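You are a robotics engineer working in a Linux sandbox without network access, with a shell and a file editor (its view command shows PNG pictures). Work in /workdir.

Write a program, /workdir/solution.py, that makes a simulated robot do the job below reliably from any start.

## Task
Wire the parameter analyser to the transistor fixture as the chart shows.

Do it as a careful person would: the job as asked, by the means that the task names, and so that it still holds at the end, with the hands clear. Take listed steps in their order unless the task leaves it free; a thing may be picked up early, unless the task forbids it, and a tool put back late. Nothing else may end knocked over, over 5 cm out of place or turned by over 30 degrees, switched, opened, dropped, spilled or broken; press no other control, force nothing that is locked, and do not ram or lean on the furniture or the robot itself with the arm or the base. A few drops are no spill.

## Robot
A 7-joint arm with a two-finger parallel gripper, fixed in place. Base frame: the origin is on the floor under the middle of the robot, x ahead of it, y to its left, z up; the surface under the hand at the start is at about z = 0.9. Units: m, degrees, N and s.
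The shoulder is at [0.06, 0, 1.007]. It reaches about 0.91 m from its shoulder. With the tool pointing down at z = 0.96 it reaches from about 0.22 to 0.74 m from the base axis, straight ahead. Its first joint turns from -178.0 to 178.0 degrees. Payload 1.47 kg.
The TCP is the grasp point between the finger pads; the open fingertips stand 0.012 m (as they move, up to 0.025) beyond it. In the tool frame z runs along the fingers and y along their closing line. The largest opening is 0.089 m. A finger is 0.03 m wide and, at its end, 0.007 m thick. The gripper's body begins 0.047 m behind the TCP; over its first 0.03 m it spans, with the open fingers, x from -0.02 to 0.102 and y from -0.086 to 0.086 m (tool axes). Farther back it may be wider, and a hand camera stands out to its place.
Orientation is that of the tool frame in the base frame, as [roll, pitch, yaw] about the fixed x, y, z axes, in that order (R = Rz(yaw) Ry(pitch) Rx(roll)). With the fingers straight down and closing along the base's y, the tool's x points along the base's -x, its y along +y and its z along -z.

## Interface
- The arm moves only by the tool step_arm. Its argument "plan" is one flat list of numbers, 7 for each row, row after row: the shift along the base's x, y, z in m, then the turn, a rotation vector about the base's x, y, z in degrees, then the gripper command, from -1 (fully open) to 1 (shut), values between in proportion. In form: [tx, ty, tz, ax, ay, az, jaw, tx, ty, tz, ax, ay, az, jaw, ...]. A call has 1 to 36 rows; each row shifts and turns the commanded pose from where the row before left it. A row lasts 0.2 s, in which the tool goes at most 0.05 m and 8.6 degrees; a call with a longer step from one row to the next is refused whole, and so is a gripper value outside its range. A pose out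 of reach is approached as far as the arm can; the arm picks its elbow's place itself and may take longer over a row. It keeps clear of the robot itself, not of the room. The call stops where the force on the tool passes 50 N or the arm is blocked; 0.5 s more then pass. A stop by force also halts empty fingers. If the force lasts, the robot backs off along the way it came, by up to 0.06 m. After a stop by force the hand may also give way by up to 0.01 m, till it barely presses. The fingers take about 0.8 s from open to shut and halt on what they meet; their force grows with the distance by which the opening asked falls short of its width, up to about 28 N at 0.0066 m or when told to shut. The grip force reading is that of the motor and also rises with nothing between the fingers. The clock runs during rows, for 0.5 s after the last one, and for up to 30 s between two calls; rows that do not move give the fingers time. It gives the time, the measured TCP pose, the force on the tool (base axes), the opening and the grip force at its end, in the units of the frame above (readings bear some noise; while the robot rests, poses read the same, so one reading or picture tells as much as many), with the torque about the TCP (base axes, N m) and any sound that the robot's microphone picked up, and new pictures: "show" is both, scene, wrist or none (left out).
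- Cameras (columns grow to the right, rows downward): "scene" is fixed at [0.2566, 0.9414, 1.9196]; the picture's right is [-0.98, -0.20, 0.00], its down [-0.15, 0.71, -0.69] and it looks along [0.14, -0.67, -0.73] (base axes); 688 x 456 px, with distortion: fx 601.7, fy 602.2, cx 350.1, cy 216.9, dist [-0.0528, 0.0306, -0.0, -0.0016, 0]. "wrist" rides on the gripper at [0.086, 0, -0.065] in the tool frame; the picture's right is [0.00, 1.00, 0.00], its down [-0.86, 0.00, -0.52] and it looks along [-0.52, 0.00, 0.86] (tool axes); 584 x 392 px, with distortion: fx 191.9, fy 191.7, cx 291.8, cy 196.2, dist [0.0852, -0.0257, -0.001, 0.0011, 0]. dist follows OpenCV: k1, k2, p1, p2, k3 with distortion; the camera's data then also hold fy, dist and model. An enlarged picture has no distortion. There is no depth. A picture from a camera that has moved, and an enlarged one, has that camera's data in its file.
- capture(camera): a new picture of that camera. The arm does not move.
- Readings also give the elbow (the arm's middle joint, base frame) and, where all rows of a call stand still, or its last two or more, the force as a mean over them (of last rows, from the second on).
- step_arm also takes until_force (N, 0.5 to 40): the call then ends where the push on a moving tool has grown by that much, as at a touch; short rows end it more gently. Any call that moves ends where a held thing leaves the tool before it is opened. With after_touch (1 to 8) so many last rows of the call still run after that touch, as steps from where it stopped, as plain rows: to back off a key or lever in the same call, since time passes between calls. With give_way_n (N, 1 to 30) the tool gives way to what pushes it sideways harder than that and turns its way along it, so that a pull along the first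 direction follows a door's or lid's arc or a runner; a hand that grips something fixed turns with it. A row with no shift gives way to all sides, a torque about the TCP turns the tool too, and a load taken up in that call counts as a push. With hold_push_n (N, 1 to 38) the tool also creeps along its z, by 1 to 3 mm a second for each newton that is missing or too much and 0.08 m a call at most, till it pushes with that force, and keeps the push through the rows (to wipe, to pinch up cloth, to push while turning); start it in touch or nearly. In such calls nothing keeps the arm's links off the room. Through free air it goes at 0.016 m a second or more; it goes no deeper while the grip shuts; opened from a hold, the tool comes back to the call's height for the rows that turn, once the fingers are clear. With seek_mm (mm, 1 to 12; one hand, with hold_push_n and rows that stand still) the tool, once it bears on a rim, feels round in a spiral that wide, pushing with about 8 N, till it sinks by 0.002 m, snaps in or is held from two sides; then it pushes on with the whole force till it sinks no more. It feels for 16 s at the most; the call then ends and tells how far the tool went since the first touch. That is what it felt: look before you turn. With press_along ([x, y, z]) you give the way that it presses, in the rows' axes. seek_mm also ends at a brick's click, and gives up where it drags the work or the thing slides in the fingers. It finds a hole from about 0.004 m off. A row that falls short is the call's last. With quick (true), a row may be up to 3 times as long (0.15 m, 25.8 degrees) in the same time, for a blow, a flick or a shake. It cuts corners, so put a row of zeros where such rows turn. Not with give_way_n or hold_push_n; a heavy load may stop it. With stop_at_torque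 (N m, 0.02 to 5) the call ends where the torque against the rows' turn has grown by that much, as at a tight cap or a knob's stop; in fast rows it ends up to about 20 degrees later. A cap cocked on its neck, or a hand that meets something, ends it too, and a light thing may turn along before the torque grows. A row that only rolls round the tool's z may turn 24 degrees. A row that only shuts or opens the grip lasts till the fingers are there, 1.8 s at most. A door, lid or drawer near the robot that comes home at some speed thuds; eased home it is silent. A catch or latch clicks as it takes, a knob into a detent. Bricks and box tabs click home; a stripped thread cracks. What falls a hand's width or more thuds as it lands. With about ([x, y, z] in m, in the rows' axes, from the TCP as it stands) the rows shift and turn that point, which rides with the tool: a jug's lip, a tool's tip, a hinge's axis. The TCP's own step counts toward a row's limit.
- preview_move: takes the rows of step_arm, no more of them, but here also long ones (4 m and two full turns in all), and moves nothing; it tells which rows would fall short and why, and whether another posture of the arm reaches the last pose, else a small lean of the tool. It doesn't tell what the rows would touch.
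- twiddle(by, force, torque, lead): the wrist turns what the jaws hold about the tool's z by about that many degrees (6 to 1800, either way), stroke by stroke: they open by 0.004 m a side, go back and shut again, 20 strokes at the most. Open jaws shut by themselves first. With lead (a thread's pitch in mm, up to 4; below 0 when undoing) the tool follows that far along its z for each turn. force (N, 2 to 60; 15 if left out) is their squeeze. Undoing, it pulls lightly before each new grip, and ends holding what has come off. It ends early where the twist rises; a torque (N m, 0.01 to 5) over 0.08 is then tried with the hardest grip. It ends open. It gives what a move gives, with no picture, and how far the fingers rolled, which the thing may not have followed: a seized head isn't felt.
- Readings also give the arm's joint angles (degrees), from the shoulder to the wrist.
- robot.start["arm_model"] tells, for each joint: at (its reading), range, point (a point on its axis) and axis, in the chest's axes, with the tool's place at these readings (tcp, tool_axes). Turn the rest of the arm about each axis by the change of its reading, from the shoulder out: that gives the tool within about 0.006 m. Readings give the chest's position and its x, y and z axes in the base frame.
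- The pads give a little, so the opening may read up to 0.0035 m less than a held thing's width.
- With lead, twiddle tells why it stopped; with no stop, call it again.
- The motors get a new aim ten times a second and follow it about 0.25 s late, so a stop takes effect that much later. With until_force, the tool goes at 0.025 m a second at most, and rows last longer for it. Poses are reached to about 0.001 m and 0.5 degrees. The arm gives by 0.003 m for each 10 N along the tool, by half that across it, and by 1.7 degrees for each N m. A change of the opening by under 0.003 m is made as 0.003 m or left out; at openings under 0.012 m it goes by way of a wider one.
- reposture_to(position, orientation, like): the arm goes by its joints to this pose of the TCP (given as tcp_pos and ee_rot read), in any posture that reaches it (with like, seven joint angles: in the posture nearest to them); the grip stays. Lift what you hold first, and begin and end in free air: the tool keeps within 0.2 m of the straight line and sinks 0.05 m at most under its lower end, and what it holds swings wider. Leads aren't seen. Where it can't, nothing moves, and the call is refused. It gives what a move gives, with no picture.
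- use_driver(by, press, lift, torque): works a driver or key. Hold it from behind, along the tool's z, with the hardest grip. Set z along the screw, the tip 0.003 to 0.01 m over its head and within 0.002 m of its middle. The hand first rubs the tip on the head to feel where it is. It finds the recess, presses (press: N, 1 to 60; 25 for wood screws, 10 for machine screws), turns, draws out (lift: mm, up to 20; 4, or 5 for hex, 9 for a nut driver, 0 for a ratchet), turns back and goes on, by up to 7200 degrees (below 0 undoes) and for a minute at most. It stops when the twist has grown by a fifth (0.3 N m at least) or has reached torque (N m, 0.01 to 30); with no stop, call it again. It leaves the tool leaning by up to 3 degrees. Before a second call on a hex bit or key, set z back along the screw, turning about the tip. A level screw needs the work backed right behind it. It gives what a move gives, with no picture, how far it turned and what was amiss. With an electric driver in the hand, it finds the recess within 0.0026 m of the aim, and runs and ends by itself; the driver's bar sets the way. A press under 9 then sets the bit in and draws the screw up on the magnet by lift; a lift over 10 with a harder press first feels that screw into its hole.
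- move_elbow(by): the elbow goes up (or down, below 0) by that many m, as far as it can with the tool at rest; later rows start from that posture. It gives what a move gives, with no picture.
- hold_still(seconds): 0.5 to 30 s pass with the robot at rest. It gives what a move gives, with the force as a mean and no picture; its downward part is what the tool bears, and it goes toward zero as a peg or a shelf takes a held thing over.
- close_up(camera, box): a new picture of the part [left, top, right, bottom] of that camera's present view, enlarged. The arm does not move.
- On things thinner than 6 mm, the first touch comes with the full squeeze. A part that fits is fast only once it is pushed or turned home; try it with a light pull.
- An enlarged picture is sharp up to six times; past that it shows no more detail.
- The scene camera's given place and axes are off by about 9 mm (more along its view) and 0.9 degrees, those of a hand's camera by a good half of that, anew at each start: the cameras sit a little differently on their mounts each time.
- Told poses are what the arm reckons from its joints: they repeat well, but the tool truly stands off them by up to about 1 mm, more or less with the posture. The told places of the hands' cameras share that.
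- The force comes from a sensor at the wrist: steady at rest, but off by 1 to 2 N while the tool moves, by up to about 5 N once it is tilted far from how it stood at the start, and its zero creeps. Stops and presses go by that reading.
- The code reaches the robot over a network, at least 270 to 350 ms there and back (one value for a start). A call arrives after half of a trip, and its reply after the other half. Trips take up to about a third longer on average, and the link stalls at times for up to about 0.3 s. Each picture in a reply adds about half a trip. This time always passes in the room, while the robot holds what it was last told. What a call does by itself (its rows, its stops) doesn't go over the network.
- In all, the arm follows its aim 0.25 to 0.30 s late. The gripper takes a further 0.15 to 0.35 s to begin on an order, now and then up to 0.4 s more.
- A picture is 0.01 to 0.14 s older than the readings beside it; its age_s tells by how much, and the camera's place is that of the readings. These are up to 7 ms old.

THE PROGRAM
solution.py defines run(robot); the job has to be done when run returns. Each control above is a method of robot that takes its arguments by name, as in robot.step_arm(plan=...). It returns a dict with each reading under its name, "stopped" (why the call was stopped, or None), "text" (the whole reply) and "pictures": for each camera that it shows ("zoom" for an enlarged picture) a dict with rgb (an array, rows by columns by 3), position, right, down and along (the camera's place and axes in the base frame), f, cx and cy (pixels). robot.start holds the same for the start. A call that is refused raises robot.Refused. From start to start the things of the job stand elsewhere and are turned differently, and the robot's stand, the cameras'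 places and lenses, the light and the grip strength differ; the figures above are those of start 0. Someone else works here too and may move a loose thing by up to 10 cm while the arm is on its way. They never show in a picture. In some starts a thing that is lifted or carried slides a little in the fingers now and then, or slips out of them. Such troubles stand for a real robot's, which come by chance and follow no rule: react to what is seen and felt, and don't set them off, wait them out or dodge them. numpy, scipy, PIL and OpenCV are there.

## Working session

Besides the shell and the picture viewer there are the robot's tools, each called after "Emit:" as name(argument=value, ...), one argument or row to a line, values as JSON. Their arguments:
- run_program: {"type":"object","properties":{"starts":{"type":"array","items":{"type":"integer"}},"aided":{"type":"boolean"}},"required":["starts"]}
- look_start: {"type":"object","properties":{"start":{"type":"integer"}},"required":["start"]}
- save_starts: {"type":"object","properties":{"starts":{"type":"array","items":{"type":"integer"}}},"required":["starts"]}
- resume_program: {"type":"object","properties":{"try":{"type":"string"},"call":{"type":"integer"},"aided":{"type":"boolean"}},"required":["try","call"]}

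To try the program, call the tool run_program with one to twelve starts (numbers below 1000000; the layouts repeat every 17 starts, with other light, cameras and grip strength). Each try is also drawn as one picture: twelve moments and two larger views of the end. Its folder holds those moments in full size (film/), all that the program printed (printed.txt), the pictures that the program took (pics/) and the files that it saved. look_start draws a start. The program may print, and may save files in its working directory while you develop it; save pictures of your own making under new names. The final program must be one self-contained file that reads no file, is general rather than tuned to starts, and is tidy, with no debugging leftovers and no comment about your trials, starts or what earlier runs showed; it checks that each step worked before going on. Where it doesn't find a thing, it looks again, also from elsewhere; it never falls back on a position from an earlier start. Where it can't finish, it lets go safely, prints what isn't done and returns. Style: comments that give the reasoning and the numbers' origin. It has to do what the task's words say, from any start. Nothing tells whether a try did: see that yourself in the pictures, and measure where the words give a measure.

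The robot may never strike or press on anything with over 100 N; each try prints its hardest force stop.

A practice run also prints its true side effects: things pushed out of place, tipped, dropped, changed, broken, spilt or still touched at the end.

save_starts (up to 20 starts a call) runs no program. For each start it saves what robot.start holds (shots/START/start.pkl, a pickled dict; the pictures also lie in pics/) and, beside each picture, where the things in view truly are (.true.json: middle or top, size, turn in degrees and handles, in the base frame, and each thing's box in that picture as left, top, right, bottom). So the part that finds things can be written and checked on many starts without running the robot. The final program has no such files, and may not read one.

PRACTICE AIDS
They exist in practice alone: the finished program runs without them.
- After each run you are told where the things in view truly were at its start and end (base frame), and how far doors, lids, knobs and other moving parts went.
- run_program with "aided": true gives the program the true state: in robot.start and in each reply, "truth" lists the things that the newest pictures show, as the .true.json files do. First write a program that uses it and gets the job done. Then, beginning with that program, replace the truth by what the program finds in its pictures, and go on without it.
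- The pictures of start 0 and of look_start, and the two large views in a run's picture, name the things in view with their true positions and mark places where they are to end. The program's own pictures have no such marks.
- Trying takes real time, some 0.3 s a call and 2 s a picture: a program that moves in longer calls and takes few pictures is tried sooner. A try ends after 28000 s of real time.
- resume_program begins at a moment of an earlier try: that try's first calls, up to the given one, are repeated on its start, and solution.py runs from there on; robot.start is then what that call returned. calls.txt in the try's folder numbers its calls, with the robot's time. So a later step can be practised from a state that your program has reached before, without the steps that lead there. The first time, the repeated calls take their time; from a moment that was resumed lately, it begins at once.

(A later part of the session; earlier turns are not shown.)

Emit:
run_program(
  starts=[0,10,11,14],
)

```text
start 0: the program crashed; ended at 148 s after 70 calls; force stops 0; side effects: iv white lead is still touched; picture: runs/022_start0/film.png
truly, at the start (base frame, m): red lead middle [0.335, -0.083, 0.902]; red plug middle [0.328, 0.249, 0.906], turned 1.0 degrees; red plug middle [0.341, -0.415, 0.906], turned -179.0 degrees; orange lead middle [0.477, -0.117, 0.902]; orange plug middle [0.453, 0.214, 0.906], turned 4.0 degrees; orange plug middle [0.498, -0.448, 0.906], turned -176.0 degrees; blue lead middle [0.288, -0.068, 0.902]; blue plug middle [0.29, 0.265, 0.906], turned -1.0 degrees; blue plug middle [0.283, -0.399, 0.906], turned 179.0 degrees; green lead middle [0.396, 0.073, 0.903]; green plug middle [0.355, 0.392, 0.906], turned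 -11.0 degrees; green plug middle [0.422, -0.252, 0.906], turned -174.0 degrees; yellow lead middle [0.56, 0.053, 0.903]; yellow plug middle [0.582, 0.384, 0.906], turned -3.0 degrees; yellow plug middle [0.546, -0.276, 0.906], turned -178.0 degrees; black lead middle [0.384, -0.002, 0.902]
truly, at the end (base frame, m): red lead middle [0.335, -0.083, 0.902]; red plug middle [0.328, 0.249, 0.906], turned 1.0 degrees; orange lead middle [0.477, -0.117, 0.902]; orange plug middle [0.453, 0.214, 0.906], turned 4.0 degrees; orange plug middle [0.498, -0.448, 0.906], turned -176.0 degrees; blue lead middle [0.288, -0.068, 0.902]; blue plug middle [0.29, 0.265, 0.906], turned -1.0 degrees; blue plug middle [0.283, -0.399, 0.906], turned 179.0 degrees; green lead middle [0.394, 0.072, 0.903]; green plug middle [0.355, 0.392, 0.906], turned -11.0 degrees; green plug middle [0.422, -0.253, 0.906], turned -174.0 degrees; yellow lead middle [0.525, 0.084, 0.91]; yellow plug middle [0.582, 0.384, 0.906], turned -3.0 degrees; yellow plug middle [0.427, -0.173, 0.906], turned -160.0 degrees; black lead middle [0.384, -0.002, 0.902]; black plug middle [0.385, 0.33, 0.906], turned 3.0 degrees
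solution.py:1096: RuntimeWarning: invalid value encountered in scalar divide
  step = level / max(slant, 0.1) * min(0.5 * height * slant / tension, 0.02) * (tension > 3)
Traceback (most recent call last):
  File "solution.py", line 1438, in run
    w.free_leads()
    ~~~~~~~~~~~~^^
  File "solution.py", line 1258, in free_leads
    end = self.find_hook(colour, box, entry)
  File "solution.py", line 1120, in find_hook
    _, state = self.hoist(self.pinch_near(colour, entry - self.ahead * 0.08, 0.06))
               ~~~~~~~~~~^^^^^^^^^^^^^^^^^^^^^^^^^^^^^^^^^^^^^^^^^^^^^^^^^^^^^^^^^^
  File "solution.py", line 1100, in hoist
    self.carry((arm.place + step + UP * 0.009 * (slant < 2.5 and -pull[2] < LIFTING_PULL), axes))
    ~~~~~~~~~~^^^^^^^^^^^^^^^^^^^^^^^^^^^^^^^^^^^^^^^^^^^^^^^^^^^^^^^^^^^^^^^^^^^^^^^^^^^^^^^^^^^
  File "solution.py", line 985, in carry
    if not self.arm.move(*poses, step=step) or self.arm.width < CORD_HOLD[0]:
           ~~~~~~~~~~~~~^^^^^^^^^^^^^^^^^^^
  File "solution.py", line 192, in move
    count = int(np.ceil(max(np.linalg.norm(shift) / step, np.linalg.norm(rotation) / 8, 1)))
ValueError: cannot convert float NaN to integer

start 10: the program crashed; ended at 144 s after 64 calls; force stops 0; side effects: iv yellow lead is still touched; picture: runs/022_start10/film.png
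truly, at the start (base frame, m): red lead middle [0.317, 0.044, 0.903]; red plug middle [0.28, 0.374, 0.906], turned 6.0 degrees; red plug middle [0.351, -0.286, 0.906], turned -176.0 degrees; orange lead middle [0.435, -0.097, 0.902]; orange plug middle [0.441, 0.234, 0.906], turned -1.0 degrees; orange plug middle [0.425, -0.429, 0.906], turned 179.0 degrees; blue lead middle [0.331, -0.005, 0.902]; blue plug middle [0.342, 0.315, 0.906], turned 4.0 degrees; blue plug middle [0.307, -0.322, 0.906], turned -172.0 degrees; green lead middle [0.408, 0.008, 0.903]; green plug middle [0.406, 0.339, 0.906], turned 2.0 degrees; green plug middle [0.373, -0.322, 0.907], turned 168.0 degrees; yellow lead middle [0.597, -0.082, 0.902]; yellow plug middle [0.541, 0.245, 0.906], turned 10.0 degrees; yellow plug middle [0.656, -0.409, 0.907], turned -170.0 degrees; black lead middle [0.384, -0.097, 0.902]
truly, at the end (base frame, m): red lead middle [0.317, 0.044, 0.903]; red plug middle [0.28, 0.374, 0.906], turned 6.0 degrees; orange lead middle [0.435, -0.097, 0.902]; orange plug middle [0.441, 0.234, 0.906], turned -1.0 degrees; orange plug middle [0.425, -0.429, 0.906], turned 179.0 degrees; blue lead middle [0.331, -0.005, 0.902]; blue plug middle [0.342, 0.315, 0.906], turned 4.0 degrees; green lead middle [0.408, 0.008, 0.903]; green plug middle [0.406, 0.339, 0.906], turned 2.0 degrees; yellow lead middle [0.575, -0.098, 0.906]; yellow plug middle [0.402, 0.146, 0.909], turned 39.0 degrees; yellow plug middle [0.656, -0.409, 0.907], turned -170.0 degrees; black lead middle [0.384, -0.097, 0.902]; black plug middle [0.387, 0.235, 0.906], turned 0.0 degrees; black plug middle [0.386, -0.429, 0.906], turned 180.0 degrees; white lead middle [0.47, 0.035, 0.902]
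solution.py:1096: RuntimeWarning: invalid value encountered in scalar divide
  step = level / max(slant, 0.1) * min(0.5 * height * slant / tension, 0.02) * (tension > 3)
Traceback (most recent call last):
  File "solution.py", line 1438, in run
    w.free_leads()
    ~~~~~~~~~~~~^^
  File "solution.py", line 1258, in free_leads
    end = self.find_hook(colour, box, entry)
  File "solution.py", line 1120, in find_hook
    _, state = self.hoist(self.pinch_near(colour, entry - self.ahead * 0.08, 0.06))
               ~~~~~~~~~~^^^^^^^^^^^^^^^^^^^^^^^^^^^^^^^^^^^^^^^^^^^^^^^^^^^^^^^^^^
  File "solution.py", line 1100, in hoist
    self.carry((arm.place + step + UP * 0.009 * (slant < 2.5 and -pull[2] < LIFTING_PULL), axes))
    ~~~~~~~~~~^^^^^^^^^^^^^^^^^^^^^^^^^^^^^^^^^^^^^^^^^^^^^^^^^^^^^^^^^^^^^^^^^^^^^^^^^^^^^^^^^^^
  File "solution.py", line 985, in carry
    if not self.arm.move(*poses, step=step) or self.arm.width < CORD_HOLD[0]:
           ~~~~~~~~~~~~~^^^^^^^^^^^^^^^^^^^
  File "solution.py", line 192, in move
    count = int(np.ceil(max(np.linalg.norm(shift) / step, np.linalg.norm(rotation) / 8, 1)))
ValueError: cannot convert float NaN to integer

start 11: the program crashed; ended at 157 s after 70 calls; force stops 0; side effects: iv yellow lead is still touched; picture: runs/022_start11/film.png
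truly, at the start (base frame, m): red lead middle [0.374, 0.103, 0.902]; red plug middle [0.386, 0.435, 0.906], turned -2.0 degrees; red plug middle [0.362, -0.229, 0.906], turned 178.0 degrees; orange lead middle [0.499, -0.032, 0.902]; orange plug middle [0.494, 0.298, 0.906], turned -7.0 degrees; orange plug middle [0.503, -0.363, 0.906], turned -179.0 degrees; blue lead middle [0.332, 0.026, 0.902]; blue plug middle [0.329, 0.358, 0.906], turned 0.0 degrees; blue plug middle [0.332, -0.306, 0.906], turned -180.0 degrees; green lead middle [0.489, 0.058, 0.904]; green plug middle [0.477, 0.387, 0.906], turned -1.0 degrees; green plug middle [0.477, -0.269, 0.906], turned 180.0 degrees; yellow lead middle [0.631, -0.056, 0.902]; yellow plug middle [0.597, 0.274, 0.906], turned 6.0 degrees; yellow plug middle [0.668, -0.386, 0.906], turned -174.0 degrees; black lead middle [0.481, 0.111, 0.904]
truly, at the end (base frame, m): red lead middle [0.374, 0.103, 0.902]; red plug middle [0.386, 0.435, 0.906], turned -2.0 degrees; red plug middle [0.362, -0.229, 0.906], turned 178.0 degrees; orange lead middle [0.499, -0.032, 0.902]; orange plug middle [0.494, 0.298, 0.906], turned -7.0 degrees; orange plug middle [0.503, -0.363, 0.906], turned -179.0 degrees; blue lead middle [0.332, 0.026, 0.902]; blue plug middle [0.329, 0.358, 0.906], turned 0.0 degrees; blue plug middle [0.332, -0.306, 0.906], turned -180.0 degrees; green lead middle [0.489, 0.058, 0.904]; green plug middle [0.477, 0.387, 0.906], turned -1.0 degrees; green plug middle [0.477, -0.269, 0.906], turned 179.0 degrees; yellow lead middle [0.607, -0.07, 0.909]; yellow plug middle [0.453, 0.196, 0.908], turned 38.0 degrees; black lead middle [0.481, 0.111, 0.904]; black plug middle [0.541, 0.437, 0.906], turned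 -10.0 degrees
solution.py:1096: RuntimeWarning: invalid value encountered in scalar divide
  step = level / max(slant, 0.1) * min(0.5 * height * slant / tension, 0.02) * (tension > 3)
Traceback (most recent call last):
  File "solution.py", line 1438, in run
    w.free_leads()
    ~~~~~~~~~~~~^^
  File "solution.py", line 1258, in free_leads
    end = self.find_hook(colour, box, entry)
  File "solution.py", line 1120, in find_hook
    _, state = self.hoist(self.pinch_near(colour, entry - self.ahead * 0.08, 0.06))
               ~~~~~~~~~~^^^^^^^^^^^^^^^^^^^^^^^^^^^^^^^^^^^^^^^^^^^^^^^^^^^^^^^^^^
  File "solution.py", line 1100, in hoist
    self.carry((arm.place + step + UP * 0.009 * (slant < 2.5 and -pull[2] < LIFTING_PULL), axes))
    ~~~~~~~~~~^^^^^^^^^^^^^^^^^^^^^^^^^^^^^^^^^^^^^^^^^^^^^^^^^^^^^^^^^^^^^^^^^^^^^^^^^^^^^^^^^^^
  File "solution.py", line 985, in carry
    if not self.arm.move(*poses, step=step) or self.arm.width < CORD_HOLD[0]:
           ~~~~~~~~~~~~~^^^^^^^^^^^^^^^^^^^
  File "solution.py", line 192, in move
    count = int(np.ceil(max(np.linalg.norm(shift) / step, np.linalg.norm(rotation) / 8, 1)))
ValueError: cannot convert float NaN to integer

start 14: the program crashed; ended at 153 s after 70 calls; force stops 0; side effects: iv yellow lead is still touched; picture: runs/022_start14/film.png
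truly, at the start (base frame, m): red lead middle [0.38, 0.038, 0.902]; red plug middle [0.385, 0.371, 0.906], turned -1.0 degrees; red plug middle [0.376, -0.293, 0.906], turned 179.0 degrees; orange lead middle [0.501, -0.05, 0.902]; orange plug middle [0.517, 0.281, 0.906], turned -4.0 degrees; orange plug middle [0.483, -0.382, 0.906], turned 177.0 degrees; blue lead middle [0.347, -0.003, 0.902]; blue plug middle [0.346, 0.329, 0.906], turned 0.0 degrees; blue plug middle [0.344, -0.335, 0.906], turned 180.0 degrees; green lead middle [0.487, 0.116, 0.902]; green plug middle [0.521, 0.446, 0.906], turned -4.0 degrees; green plug middle [0.453, -0.214, 0.906], turned 174.0 degrees; yellow lead middle [0.65, -0.013, 0.902]; yellow plug middle [0.596, 0.314, 0.906], turned 10.0 degrees; yellow plug middle [0.706, -0.341, 0.908], turned -171.0 degrees; black lead middle [0.464, 0.043, 0.902]
truly, at the end (base frame, m): red lead middle [0.38, 0.038, 0.902]; red plug middle [0.385, 0.371, 0.906], turned -1.0 degrees; red plug middle [0.376, -0.293, 0.906], turned 179.0 degrees; orange lead middle [0.501, -0.05, 0.902]; orange plug middle [0.517, 0.281, 0.906], turned -4.0 degrees; orange plug middle [0.483, -0.382, 0.906], turned 177.0 degrees; blue lead middle [0.347, -0.003, 0.902]; blue plug middle [0.344, -0.335, 0.906], turned 180.0 degrees; green lead middle [0.487, 0.116, 0.902]; green plug middle [0.521, 0.446, 0.906], turned -4.0 degrees; green plug middle [0.453, -0.214, 0.906], turned 174.0 degrees; yellow lead middle [0.63, -0.028, 0.906]; yellow plug middle [0.467, 0.225, 0.907], turned 32.0 degrees; yellow plug middle [0.706, -0.341, 0.908], turned -171.0 degrees; black lead middle [0.464, 0.043, 0.902]; black plug middle [0.425, -0.286, 0.906], turned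 173.0 degrees
solution.py:1096: RuntimeWarning: invalid value encountered in scalar divide
  step = level / max(slant, 0.1) * min(0.5 * height * slant / tension, 0.02) * (tension > 3)
Traceback (most recent call last):
  File "solution.py", line 1438, in run
    w.free_leads()
    ~~~~~~~~~~~~^^
  File "solution.py", line 1258, in free_leads
    end = self.find_hook(colour, box, entry)
  File "solution.py", line 1120, in find_hook
    _, state = self.hoist(self.pinch_near(colour, entry - self.ahead * 0.08, 0.06))
               ~~~~~~~~~~^^^^^^^^^^^^^^^^^^^^^^^^^^^^^^^^^^^^^^^^^^^^^^^^^^^^^^^^^^
  File "solution.py", line 1100, in hoist
    self.carry((arm.place + step + UP * 0.009 * (slant < 2.5 and -pull[2] < LIFTING_PULL), axes))
    ~~~~~~~~~~^^^^^^^^^^^^^^^^^^^^^^^^^^^^^^^^^^^^^^^^^^^^^^^^^^^^^^^^^^^^^^^^^^^^^^^^^^^^^^^^^^^
  File "solution.py", line 985, in carry
    if not self.arm.move(*poses, step=step) or self.arm.width < CORD_HOLD[0]:
           ~~~~~~~~~~~~~^^^^^^^^^^^^^^^^^^^
  File "solution.py", line 192, in move
    count = int(np.ceil(max(np.linalg.norm(shift) / step, np.linalg.norm(rotation) / 8, 1)))
ValueError: cannot convert float NaN to integer
```

```bash
cd /workdir && ls && wc -l src/*.py && cat src/g_free.py
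```

```text
__pycache__
ba1.py
dv.py
e_cord.py
e_free.py
e_main.py
e_pad.py
e_peel.py
e_res.py
e_step.py
e_survey.py
e_under.py
exp1.py
exp2.py
exp3.py
exp4.py
exp5.py
k2.py
kin.py
lib.py
m1.py
m2.py
m3.py
mk.sh
mont.py
old_f_work.py
pics
runs
shots
solution.py
src
start0
t_find.py
v
  131 src/a_geometry.py
  204 src/b_arm.py
  183 src/c_boxes.py
  123 src/d_bench.py
   27 src/dev.py
  151 src/e_plugs.py
  243 src/f_handle.py
  233 src/g_free.py
  139 src/h_wire.py
 1434 total
# ---------------------------------------------------------------- a cord that is caught under a box

# The boxes stand on four low feet, this far in from the corners. A cord that runs behind a front
# foot can't be drawn out, since its plug is thicker than the gap under the box. So the cord lifts
# that corner, the box is set down on another lead's plug, and the cord comes out under the foot.
FOOT_INSET = 0.02
# Peeling a cord from under an edge takes up to 10 N; lifting a corner takes 12 N or more.
LIFTING_PULL = 11.5
HOIST_LIMIT = 0.28


class Freer(Handler):
    """Frees a lead that is caught under a box. side is +1 for the left and -1 for the right."""

    def plug_beside(self, box, side, colours=COLOURS):
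        """A plug at this side of a box whose cord runs under it, and the plugs near it; or None."""
        self.go_over()
        patch = self.look_down(box.point(0.0, side * (BOX_HALF_WIDTH + 0.05)), self.azimuth, 0.09)
        plugs = [plug for colour in COLOURS for plug in find_plugs(patch, colour, 0.001, 0.6)] if patch else []
        log('beside', [(p.colour, box.local(p.centre)[:2], round(p.azimuth, 1), round(p.score, 2)) for p in plugs])
        for plug in sorted(plugs, key=lambda plug: -plug.score):
            if (plug.colour in colours and box.local(plug.centre)[0] > -BOX_FRONT
                    and min(box.outside(plug.point(along)) for along in (-0.06, -0.1, -0.14)) < -0.005):
                return plug, [other for other in plugs if other is not plug]
        return None

    def plugs_in_front(self, box, side, pinned):
        """The other leads' plugs at this end of the bench, those nearest to the box's face first."""
        self.overlook(side)
        plugs = [plug for colour in COLOURS if colour != pinned for plug in find_plugs(self.map, colour, 0.002)[:2]
                 if plug.score > 0.6 and box.outside(plug.centre) < 0.4 and box.local(plug.centre)[1] * side > -BOX_HALF_WIDTH]
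        return sorted(plugs, key=lambda plug: -box.local(plug.centre)[0])

    def clear_front(self, box, side, pinned):
        """Move leads out of the way of the box, and bring the pinned lead's free end into the open."""
        near = [plug.colour for plug in self.plugs_in_front(box, side, pinned) if box.local(plug.centre)[0] > -BOX_FRONT - 0.06]
        for colour, end in [(colour, side) for colour in near] + [(pinned, -side)]:
            plug, others = self.locate(colour, end)
            if self.room(plug.centre) < 0.11:
                self.relocate(plug, others, 0.14)

    def hoist(self, grasp):
        """Pinch a cord and raise it, keeping over the place that holds it back. Gives the force's
        zero and 'hooked', 'peeling' (at the top of the reach) or 'free'."""
        arm = self.arm
        self.take(grasp, CORD_HOLD)
        # Leaning outward, the hand reaches higher and its camera sees the sockets.
        axes = turn(heading(azimuth_of(grasp.point) + 90), -25) @ arm.axes
        self.carry((grasp.point + UP * 0.025 + self.ahead * 0.006 - axes @ FINGER_TIP, axes))
        zero, last_taut = arm.force, 0.0
        for _ in range(70):
            pull, height = arm.force - zero, (arm.place + axes @ FINGER_TIP)[2] - self.table
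            level = pull * [1, 1, 0]
            tension, slant = np.linalg.norm(pull), np.linalg.norm(level)
            log('hoist', round(height, 3), pull.round(1), arm.width)
            if -pull[2] > LIFTING_PULL and slant < 2:
                return zero, "hooked"
            if height > HOIST_LIMIT or tension > 2.5 * LIFTING_PULL:
                break
            # The cord pulls the hand toward its anchor; go half the way that its slant tells.
            step = level / max(slant, 0.1) * min(0.5 * height * slant / tension, 0.02) * (tension > 3)
            if self.clearance((arm.place + step, axes), 0.004) < 0.006:
                step, slant = 0 * step, 0.0
            last_taut = height if tension > 3 else last_taut
            self.carry((arm.place + step + UP * 0.009 * (slant < 2.5 and -pull[2] < LIFTING_PULL), axes))
        return zero, "peeling" if last_taut > HOIST_LIMIT - 0.08 else "free"

    def lay_cord(self, place):
        """Lower the pinched cord to a place on the table and let go."""
        arm = self.arm
        axes = arm.axes
        over = self.on_table(place) + UP * 0.02 - axes @ FINGER_TIP
        # The straight way there lies within the arc of the taut cord; keep over the box's edge first.
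        way = over - arm.place
        self.carry((arm.place + 0.45 * way * [1, 1, 0.5], axes), (over, axes))
        arm.grip(0.012)
        self.withdraw()

    def pinch_near(self, colour, point, room):
        return self.cord_grasp(colour, point, lambda points: self.room(points) > room)

    def find_hook(self, colour, box, entry):
        """Peel a cord from under the box's edge; the end of the box where it is hooked, or 0 if it came free."""
        for _ in range(4):
            _, state = self.hoist(self.pinch_near(colour, entry - self.ahead * 0.08, 0.06))
            tips = self.arm.tcp + self.arm.axes @ FINGER_TIP
            entry, end = self.on_table(tips), np.sign(box.local(tips)[1])
            log('state', state, box.local(tips))
            way = heading(box.azimuth + 180 - 10 * end)
            self.lay_cord(entry + way * min(tips[2] - self.table - 0.015, 0.22))
            if state != "peeling":
                return end if state == "hooked" else 0
        raise Trouble(f"the {colour} cord did not come out from under the {box.name}")

    def set_prop(self, box, side, pinned, left):
        """Lay another lead's plug with its pin to the box's face; gives it as it then lies."""
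        place = self.on_table(box.point(-BOX_FRONT - PIN_TIP - 0.004, left))
        candidates = self.plugs_in_front(box, side, pinned)
        cord = self.map.grid[self.map.paint(pinned) > 0.6]

        def crosses(plug):
            line = np.linspace(plug.centre, place, 40)[:, None, :2]
            return len(cord) > 0 and np.linalg.norm(line - cord[:, :2], axis=-1).min() < 0.005

        # Carried over the pinned cord, the prop's own cord would be lifted with that.
        for rough in sorted(candidates, key=crosses)[:4]:
            plug, others = self.locate(rough.colour, side)
            for grasp in self.plug_grasps(plug, True):
                swing = wrap(box.azimuth - grasp.azimuth)
                way = [grasp.pose(0.03), grasp.pose(0.03, place - heading(box.azimuth) * 0.08, swing)]
                if self.feasible(grasp, others, [*way, grasp.pose(0.0, place, swing)]):
                    self.take(grasp, ANY_HOLD)
                    self.carry(*way)
                    self.lay_down(grasp, place, swing)
                    patch = self.look_down(place, self.azimuth, 0.06)
                    for prop in find_plugs(patch, plug.colour, 0.0007, 0.62) if patch else []:
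                        log('prop', prop.colour, box.local(prop.centre), wrap(prop.azimuth - box.azimuth))
                        if np.linalg.norm((prop.centre - place)[:2]) < 0.015:
                            return prop
                    break
            self.withdraw()
        raise Trouble("no plug could be laid as a prop")

    def track(self, box):
        """Follow a box that moves, by its sockets."""
        view = self.arm.look_at(box.point(np.array([[-0.04], [0.04]]), np.array([-1, 1]) * BOX_HALF_WIDTH))
        for reach in (0.014, 0.004):
            sightings = sightings_in(view, self.boxes, reach)
            if sum(self.boxes[number] is box for _, number, _, _ in sightings) < 3:
                raise Trouble(f"the {box.name} was lost from sight")
            adjust(sightings, self.boxes, self.arm.mount, False)

    def raised(self, box, left):
        return box.point(0.0, left)[2] - self.table - box.height

    def swing_onto(self, box, end, prop, zero):
        """With the cord hooked at this end, lift the box's front edge and set it down on the prop."""
        arm = self.arm
        bearing = prop.point(0.004)
        try:
            for _ in range(30):
                self.track(box)
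                back, left, _ = box.local(bearing)
                # The far rear foot stays on the table, which tells how much the box pitches.
                edge = self.raised(box, left) + max(self.raised(box, -end * BOX_HALF_WIDTH), 0) * BOX_FRONT / (BOX_BACK - FOOT_INSET)
                pull = arm.force - zero
                log('swing', 'edge', round(edge * 1000, 1), 'to go', round((-BOX_FRONT - back) * 1000, 1), pull.round(1), box.pose, arm.width)
                if back > -BOX_FRONT or np.linalg.norm(pull) > 2.5 * LIFTING_PULL:
                    break
                missing = PLUG_WIDTH + 0.003 - edge
                forward = 0.008 * (missing < 0.003)
                self.carry((arm.place + UP * np.clip(1.3 * missing, -0.004, 0.007) - heading(box.azimuth) * forward, arm.axes), step=0.004)
        finally:
            for _ in range(12):
                if -(arm.force - zero)[2] > 2:
                    arm.shift(-UP * 0.006, step=0.003)
        self.track(box)
        log('lowered', self.raised(box, 0.0), box.pose)

    def draw_forward(self, box, side, colour):
        """Draw the plug beside the raised box to the front, so low that its cord passes under the foot."""
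        found = self.plug_beside(box, side, [colour])
        if found:
            plug, others = found
            back, left, _ = box.local(plug.centre)
            low, end = (self.on_table(box.point(-BOX_FRONT - ahead, left)) for ahead in (0.05, 0.17))
            for grasp in self.plug_grasps(plug, False):
                way = [grasp.pose(0.003), grasp.pose(0.003, low), grasp.pose(0.015, end)]
                if self.feasible(grasp, others, way) and self.clearance(grasp.pose(0.003, (grasp.point + low) / 2), 0.013) > 0.004:
                    self.take(grasp, ANY_HOLD)
                    self.arm.move(*way, step=0.005, until_force=6)
                    log('drawn', box.local(self.arm.tcp), self.arm.width)
                    return self.withdraw()
            raise Trouble(f"there is no room to take the {colour} plug beside the {box.name}")

    def pull_prop(self, box, prop):
        """Pulled up at a slant, the plug makes a ramp on which the box slides back down."""
        grasp = self.cord_grasp(prop.colour, prop.point(-0.07), lambda points: self.room(points) > 0.04)
        self.take(grasp, CORD_HOLD)
        length = np.linalg.norm(grasp.point - prop.centre)
        slant = (UP - heading(box.azimuth)) / np.sqrt(2)
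        for reach in np.arange(length - 0.02, length + 0.08, 0.01):
            self.carry(grasp.pose(0.0, self.on_table(prop.centre) + slant * reach), step=0.008)
            log('prop out', round(reach - length, 3), self.arm.force)
        self.lay_cord(self.on_table(prop.centre) - heading(box.azimuth) * 0.17)

    def unhook(self, colour, box, side, end):
        prop = self.set_prop(box, side, colour, end * 0.04)
        hook = self.on_table(box.point(-BOX_FRONT, end * (BOX_HALF_WIDTH - FOOT_INSET)))
        zero, state = self.hoist(self.pinch_near(colour, hook - heading(box.azimuth) * 0.11, 0.09))
        length = (self.arm.tcp + self.arm.axes @ FINGER_TIP)[2] - self.table
        try:
            if state == "hooked":
                self.swing_onto(box, end, prop, zero)
            hook = self.on_table(box.point(-BOX_FRONT, end * (BOX_HALF_WIDTH - FOOT_INSET)))
            place = hook - heading(box.azimuth) * min(length - 0.02, 0.2)
            if end != side and self.raised(box, 0.0) > 0.004:
                # Straightened from the prop on, the cord passes under the foot at this end.
                place = self.on_table(prop.point(PIN_TIP)) + heading(box.azimuth + 180 - 35 * end) * (length + np.linalg.norm(hook - prop.centre))
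            self.lay_cord(place)
            if self.raised(box, 0.0) > 0.004:
                self.draw_forward(box, side, colour)
        finally:
            self.withdraw()
            self.pull_prop(box, prop)
            box.pose[2], box.pose[4] = self.table + box.height + 0.0005, 0.0
            self.go_over()
            self.follow_boxes(self.arm.look())
            self.measure(box, box.pose)

    def free_leads(self):
        """Look at the outer sides of the boxes for a lead that runs under one, and free it."""
        for box, side in zip(self.boxes, (1, -1)):
            found = self.plug_beside(box, side)
            if not found:
                continue
            colour = found[0].colour
            entry = self.on_table(box.point(-BOX_FRONT, -side * (BOX_HALF_WIDTH + 0.05)))
            for _ in range(5):
                log('===== free', colour)
                try:
                    self.clear_front(box, side, colour)
                    end = self.find_hook(colour, box, entry)
                    if not end:
                        break
                    entry = self.on_table(box.point(-BOX_FRONT, end * BOX_HALF_WIDTH))
                    self.unhook(colour, box, side, end)
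                    entry = self.on_table(box.point(-BOX_FRONT, side * BOX_HALF_WIDTH / 2))
                except Trouble as trouble:
                    log('TROUBLE', trouble)
                    self.withdraw()
```

```bash
cd /workdir && cat src/a_geometry.py src/b_arm.py
```

```text
"""Wire the parameter analyser to the transistor fixture as the wiring chart shows."""
from itertools import product

import cv2
import numpy as np
from scipy import ndimage
from scipy.optimize import least_squares, linear_sum_assignment
from scipy.spatial.transform import Rotation

UP = np.array([0.0, 0.0, 1.0])
MAX_OPENING = 0.089


class Trouble(Exception):
    """A step did not work; the text says which."""


# ---------------------------------------------------------------- geometry

def heading(azimuth):
    """The level unit vector at this azimuth (degrees from the base's x)."""
    return np.array([np.cos(np.radians(azimuth)), np.sin(np.radians(azimuth)), 0.0])


def azimuth_of(vector):
    return float(np.degrees(np.arctan2(vector[1], vector[0])))


def wrap(angle):
    return (angle + 180.0) % 360.0 - 180.0


def turn(axis, angle):
    return Rotation.from_rotvec(np.asarray(axis, float) * angle, degrees=True).as_matrix()


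def lean(azimuth, tilt):
    """Tool axes with the camera's side toward the azimuth and the fingers tilted that way."""
    a, t = heading(azimuth), np.radians(tilt)
    z = a * np.sin(t) - UP * np.cos(t)
    x = a * np.cos(t) + UP * np.sin(t)
    return np.column_stack([x, np.cross(z, x), z])


def level_grid(centre, azimuth, half_length, half_width, cell):
    """Points of a level patch, laid out as seen from above with the azimuth at the top."""
    rows, columns = (int(round(h / cell)) for h in (half_length, half_width))
    ahead = -cell * np.arange(-rows, rows + 1)[:, None, None]
    left = -cell * np.arange(-columns, columns + 1)[None, :, None]
    return centre + ahead * heading(azimuth) + left * heading(azimuth + 90)


def grid_point(grid, row, column):
    return grid[0, 0] + row * (grid[1, 0] - grid[0, 0]) + column * (grid[0, 1] - grid[0, 0])


def peak(score):
    """Row, column (to a part of a cell, by a parabola) and value of a map's highest point."""
    i, j = np.unravel_index(np.argmax(score), score.shape)

    def offset(line, k):
        if not 0 < k < len(line) - 1:
            return 0.0
        bend = line[k - 1] - 2 * line[k] + line[k + 1]
        return 0.5 * (line[k - 1] - line[k + 1]) / bend if bend < 0 else 0.0

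    return i + offset(score[:, j], i), j + offset(score[i], j), float(score[i, j])


def correlate(image, template, mask=None):
    """Normalised correlation; flat places, where it is undefined, count as no match."""
    score = cv2.matchTemplate(np.float32(image), np.float32(template), cv2.TM_CCOEFF_NORMED,
                              mask=None if mask is None else np.float32(mask))
    return np.where(np.abs(np.nan_to_num(score, nan=9.0)) <= 1.001, score, 0.0)


# ---------------------------------------------------------------- cameras

# The hand camera's place and axes (right, down, along) in the tool frame, from the data sheet.
CAMERA_PLACE = np.array([0.0861, 0.0, -0.0655])
CAMERA_SQUINT = 31.12
CAMERA_AXES = turn([0, 1, 0], -CAMERA_SQUINT) @ turn(UP, 90)


class View:
    """A picture with its camera. mount is the true camera's shift and turn from the told one."""

    def __init__(self, picture, mount=np.zeros(6)):
        self.picture = picture
        self.rgb = picture["rgb"]
        self.focal = np.array([picture["f"], picture.get("fy", picture["f"])])
        self.middle = np.array([picture["cx"], picture["cy"]])
        self.dist = np.array(picture.get("dist", np.zeros(5)), float)
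        told = np.column_stack([picture["right"], picture["down"], picture["along"]])
        told = Rotation.from_matrix(told).as_matrix()
        self.place = picture["position"] + told @ mount[:3]
        self.axes = told @ Rotation.from_rotvec(mount[3:]).as_matrix()
        # The told camera pose is steadier than the TCP reading, so it serves as the tool's pose.
        self.tool_axes = told @ CAMERA_AXES.T
        self.tcp = picture["position"] - self.tool_axes @ CAMERA_PLACE

    def project(self, points):
        local = (np.asarray(points) - self.place) @ self.axes
        depth = np.maximum(local[..., 2], 1e-6)
        x, y = local[..., 0] / depth, local[..., 1] / depth
        k1, k2, p1, p2, _ = self.dist
        r2 = x * x + y * y
        scale = 1 + k1 * r2 + k2 * r2 * r2
        bent = np.stack([x * scale + 2 * p1 * x * y + p2 * (r2 + 2 * x * x),
                         y * scale + p1 * (r2 + 2 * y * y) + 2 * p2 * x * y], -1)
        # Beyond the picture's corners the distortion polynomial folds back.
        return np.where((r2 < 3.2)[..., None], bent * self.focal + self.middle, -1000.0)

    def ray(self, pixel):
        flat = (np.asarray(pixel, float) - self.middle) / self.focal
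        x, y = cv2.undistortPoints(flat.reshape(1, 1, 2), np.eye(3), self.dist).ravel()
        return self.axes @ np.array([x, y, 1.0])

    def on_plane(self, pixel, point, normal=UP):
        ray = self.ray(pixel)
        return self.place + ray * ((point - self.place) @ normal) / (ray @ normal)

    def sample(self, points):
        """The colours seen at a grid of points, and which of them lie in the picture."""
        pixels = np.float32(self.project(points))
        limit = np.array(self.rgb.shape[1::-1]) - 2
        colours = cv2.remap(self.rgb, pixels[..., 0], pixels[..., 1], cv2.INTER_CUBIC,
                            borderMode=cv2.BORDER_REPLICATE)
        return np.float32(colours), ((pixels >= 1) & (pixels <= limit)).all(-1)


# ---------------------------------------------------------------- the arm

class Arm:
    """Moves the tool through absolute poses; keeps the commanded pose, which the rows shift."""

    def __init__(self, robot):
        self.robot = robot
        self.reply = robot.start
        self.lens = robot.start["pictures"]["wrist"]
        self.mount = np.zeros(6)
        self.opening = robot.start["gripper_width"]
        self.heard = ""
        self.take_reading()

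    def take_reading(self):
        self.place, self.axes = self.tcp, self.tool_axes

    @property
    def tcp(self):
        return np.array(self.reply["tcp_pos"])

    @property
    def tool_axes(self):
        return Rotation.from_euler("xyz", self.reply["ee_rot"], degrees=True).as_matrix()

    @property
    def force(self):
        return np.array(self.reply["wrist_force"])

    @property
    def width(self):
        return self.reply["gripper_width"]

    @property
    def joints(self):
        return np.array(self.reply["joint angles"])

    def send(self, rows, **options):
        """Run rows of (shift, turn); True if they all ran."""
        jaw = float(np.clip(1 - 2 * self.opening / MAX_OPENING, -1, 1))
        for first in range(0, len(rows), 36):
            part = rows[first:first + 36]
            plan = [float(number) for row in part for number in (*row, jaw)]
            self.reply = self.robot.step_arm(plan=plan, **options)
            self.heard += str(self.reply.get("heard") or "")
            for row in part:
                self.place = self.place + row[:3]
                self.axes = Rotation.from_rotvec(row[3:], degrees=True).as_matrix() @ self.axes
            # Rows that fall short are not reported as a stop, but leave the tool elsewhere too.
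            if self.reply["stopped"] or "out of reach" in self.reply["text"] or np.linalg.norm(self.tcp - self.place) > 0.04:
                self.take_reading()
                return False
        return True

    def move(self, *poses, step=0.04, **options):
        """Go straight from pose to pose (place, axes); True if nothing stopped the arm."""
        rows, place, axes = [], self.place, self.axes
        for next_place, next_axes in poses:
            shift = next_place - place
            rotation = Rotation.from_matrix(next_axes @ axes.T).as_rotvec(degrees=True)
            count = int(np.ceil(max(np.linalg.norm(shift) / step, np.linalg.norm(rotation) / 8, 1)))
            rows += [np.r_[shift, rotation] / count] * count
            place, axes = next_place, next_axes
        return self.send(rows, **options)

    def shift(self, by, **options):
        return self.move((self.place + by, self.axes), **options)

    def grip(self, opening, **options):
        self.opening = opening
        self.send([np.zeros(6)], **options)

    def reposture(self, place, axes, joints):
        """Go by the joints, which also undoes any twisted posture; True if the arm could."""
        angles = Rotation.from_matrix(axes).as_euler("xyz", degrees=True)
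        try:
            self.reply = self.robot.reposture_to(position=[float(v) for v in place],
                                                 orientation=[float(v) for v in angles],
                                                 like=[float(v) for v in joints])
        except self.robot.Refused:
            return False
        self.take_reading()
        return not self.reply["stopped"]

    def look(self):
        return View(self.robot.capture(camera="wrist")["pictures"]["wrist"], self.mount)

    def expected_view(self):
        """The hand camera as it stands now, for aiming a close-up."""
        right, down, along = (self.tool_axes @ CAMERA_AXES).T
        place = self.tcp + self.tool_axes @ CAMERA_PLACE
        return View(dict(self.lens, position=place, right=right, down=down, along=along), self.mount)

    def look_at(self, points):
        """A close-up that holds these points, at most six times enlarged (no sharper beyond)."""
        pixels = self.expected_view().project(np.reshape(points, (-1, 3)))
        size = np.array(self.lens["rgb"].shape[1::-1], float)
        low, high = np.clip(pixels.min(0), 0, size), np.clip(pixels.max(0), 0, size)
        half = size / 2 * max(((high - low) / size).max(), 1 / 6)
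        middle = np.clip((low + high) / 2, half, size - half)
        box = [int(round(v)) for v in (*(middle - half), *(middle + half))]
        return View(self.robot.close_up(camera="wrist", box=box)["pictures"]["zoom"], self.mount)


def camera_pose(place, azimuth, tilt):
    """The tool pose that puts the hand camera here, looking tilt degrees from straight down."""
    axes = lean(azimuth, tilt + CAMERA_SQUINT)
    return place - axes @ CAMERA_PLACE, axes


def hand_blocks(opening):
    """The hand as blocks (x, y and z ranges in the tool frame), measured from pictures of it."""
    w = opening / 2
    finger = [(-0.016, 0.016, w, w + 0.007, -0.021, 0.024),
              (-0.008, 0.008, w, w + 0.014, -0.021, 0.013),
              (-0.014, 0.014, w, w + 0.018, -0.030, -0.016),
              (-0.007, 0.007, w, w + 0.035, -0.046, -0.028),
              (-0.008, 0.008, w, w + 0.053, -0.068, -0.042)]
    body = [(-0.025, 0.025, -0.053, 0.053, -0.080, -0.047),
            (-0.038, 0.038, -0.053, 0.053, -0.155, -0.080),
            (-0.058, -0.035, -0.013, 0.013, -0.126, -0.086),
            (0.020, 0.102, -0.020, 0.020, -0.095, -0.050),
            (-0.050, 0.050, -0.050, 0.050, -0.300, -0.155)]
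    return finger + [(x0, x1, -y1, -y0, z0, z1) for x0, x1, y0, y1, z0, z1 in finger] + body


def block_points(block, spacing):
    spans = [np.linspace(low, high, int((high - low) / spacing) + 2) for low, high in np.reshape(block, (3, 2))]
    return np.stack(np.meshgrid(*spans), -1).reshape(-1, 3)


# The camera mast on the robot's own stand, and how far the elbow's middle must keep from it.
MAST, MAST_CLEARANCE = np.array([-0.095, 0.16]), 0.125


class Chain:
    """The arm's joints, to foresee the postures that a path will bring."""

    def __init__(self, start):
        model = start["arm_model"]
        chest, chest_axes = np.array(start["chest position"]), np.array(start["chest axes"]).T
        self.zero, self.limits = np.array(model["at"]), np.array(model["range"])
        self.points = chest + np.array(model["point"]) @ chest_axes.T
        self.directions = np.array(model["axis"]) @ chest_axes.T
        self.tcp = chest + chest_axes @ model["tcp"]
        self.axes = chest_axes @ np.array(model["tool_axes"]).T

    def forward(self, joints):
        turns = Rotation.from_rotvec(self.directions * (joints - self.zero)[:, None], degrees=True).as_matrix()
        rotation, shift, points, directions = np.eye(3), np.zeros(3), [], []
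        for point, direction, own in zip(self.points, self.directions, turns):
            points.append(rotation @ point + shift)
            directions.append(rotation @ direction)
            rotation = rotation @ own
            shift = points[-1] - rotation @ point
        return rotation @ self.tcp + shift, rotation @ self.axes, np.array(points), np.array(directions)

    def reach(self, joints, place, axes):
        """The joints for a pose by the least motion, which is how the arm chooses too; or None."""
        for _ in range(25):
            tcp, tool, points, directions = self.forward(joints)
            error = np.r_[place - tcp, Rotation.from_matrix(axes @ tool.T).as_rotvec()]
            if np.abs(error).max() < 0.001:
                return joints
            jacobian = np.vstack([np.cross(directions, tcp - points).T, directions.T])
            change = jacobian.T @ np.linalg.solve(jacobian @ jacobian.T + 1e-4 * np.eye(6), error)
            joints = joints + np.degrees(change) * min(1.0, 0.3 / np.abs(change).max())
        return None

    def strain(self, joints, poses, floor):
        """How awkward the way through these poses is: under 1 it is safe, and 0 is easy."""
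        worst = 0.0
        for place, axes in poses:
            tcp, tool = self.forward(joints)[:2]
            rotation = Rotation.from_matrix(axes @ tool.T).as_rotvec()
            count = int(max(np.linalg.norm(place - tcp) / 0.06, np.linalg.norm(rotation) / 0.25)) + 1
            for part in np.arange(1, count + 1) / count:
                joints = self.reach(joints, tcp + part * (place - tcp),
                                    Rotation.from_rotvec(part * rotation).as_matrix() @ tool)
                if joints is None:
                    return np.inf
                elbow = self.forward(joints)[2][2:4]
                margin = np.minimum(joints - self.limits[:, 0], self.limits[:, 1] - joints).min()
                worst = max(worst, 1 - (margin - 6) / 24, 1 - (elbow[:, 2].min() - floor - 0.17) / 0.1,
                            1 - (np.linalg.norm(elbow[:, :2] - MAST, axis=1).min() - MAST_CLEARANCE) / 0.05)
        return worst

    def best_posture(self, poses, floor):
        """The strain and the joints of the best elbow swing to begin these poses with."""
        place, axes = poses[0]
        bearing = azimuth_of(place)
        roll = wrap(bearing - azimuth_of(axes[:, 0]))
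        best = (np.inf, None)
        for swing in (0, 25, -25, 50, -50, 80, -80):
            joints = self.reach(np.array([bearing + swing, -30, -swing, 100, 0, 80, roll]), place, axes)
            if joints is not None:
                strain = self.strain(joints, poses, floor) + abs(swing) / 500
                if strain < best[0]:
                    best = (strain, joints)
            if best[0] < 0.25:
                break
        return best
```

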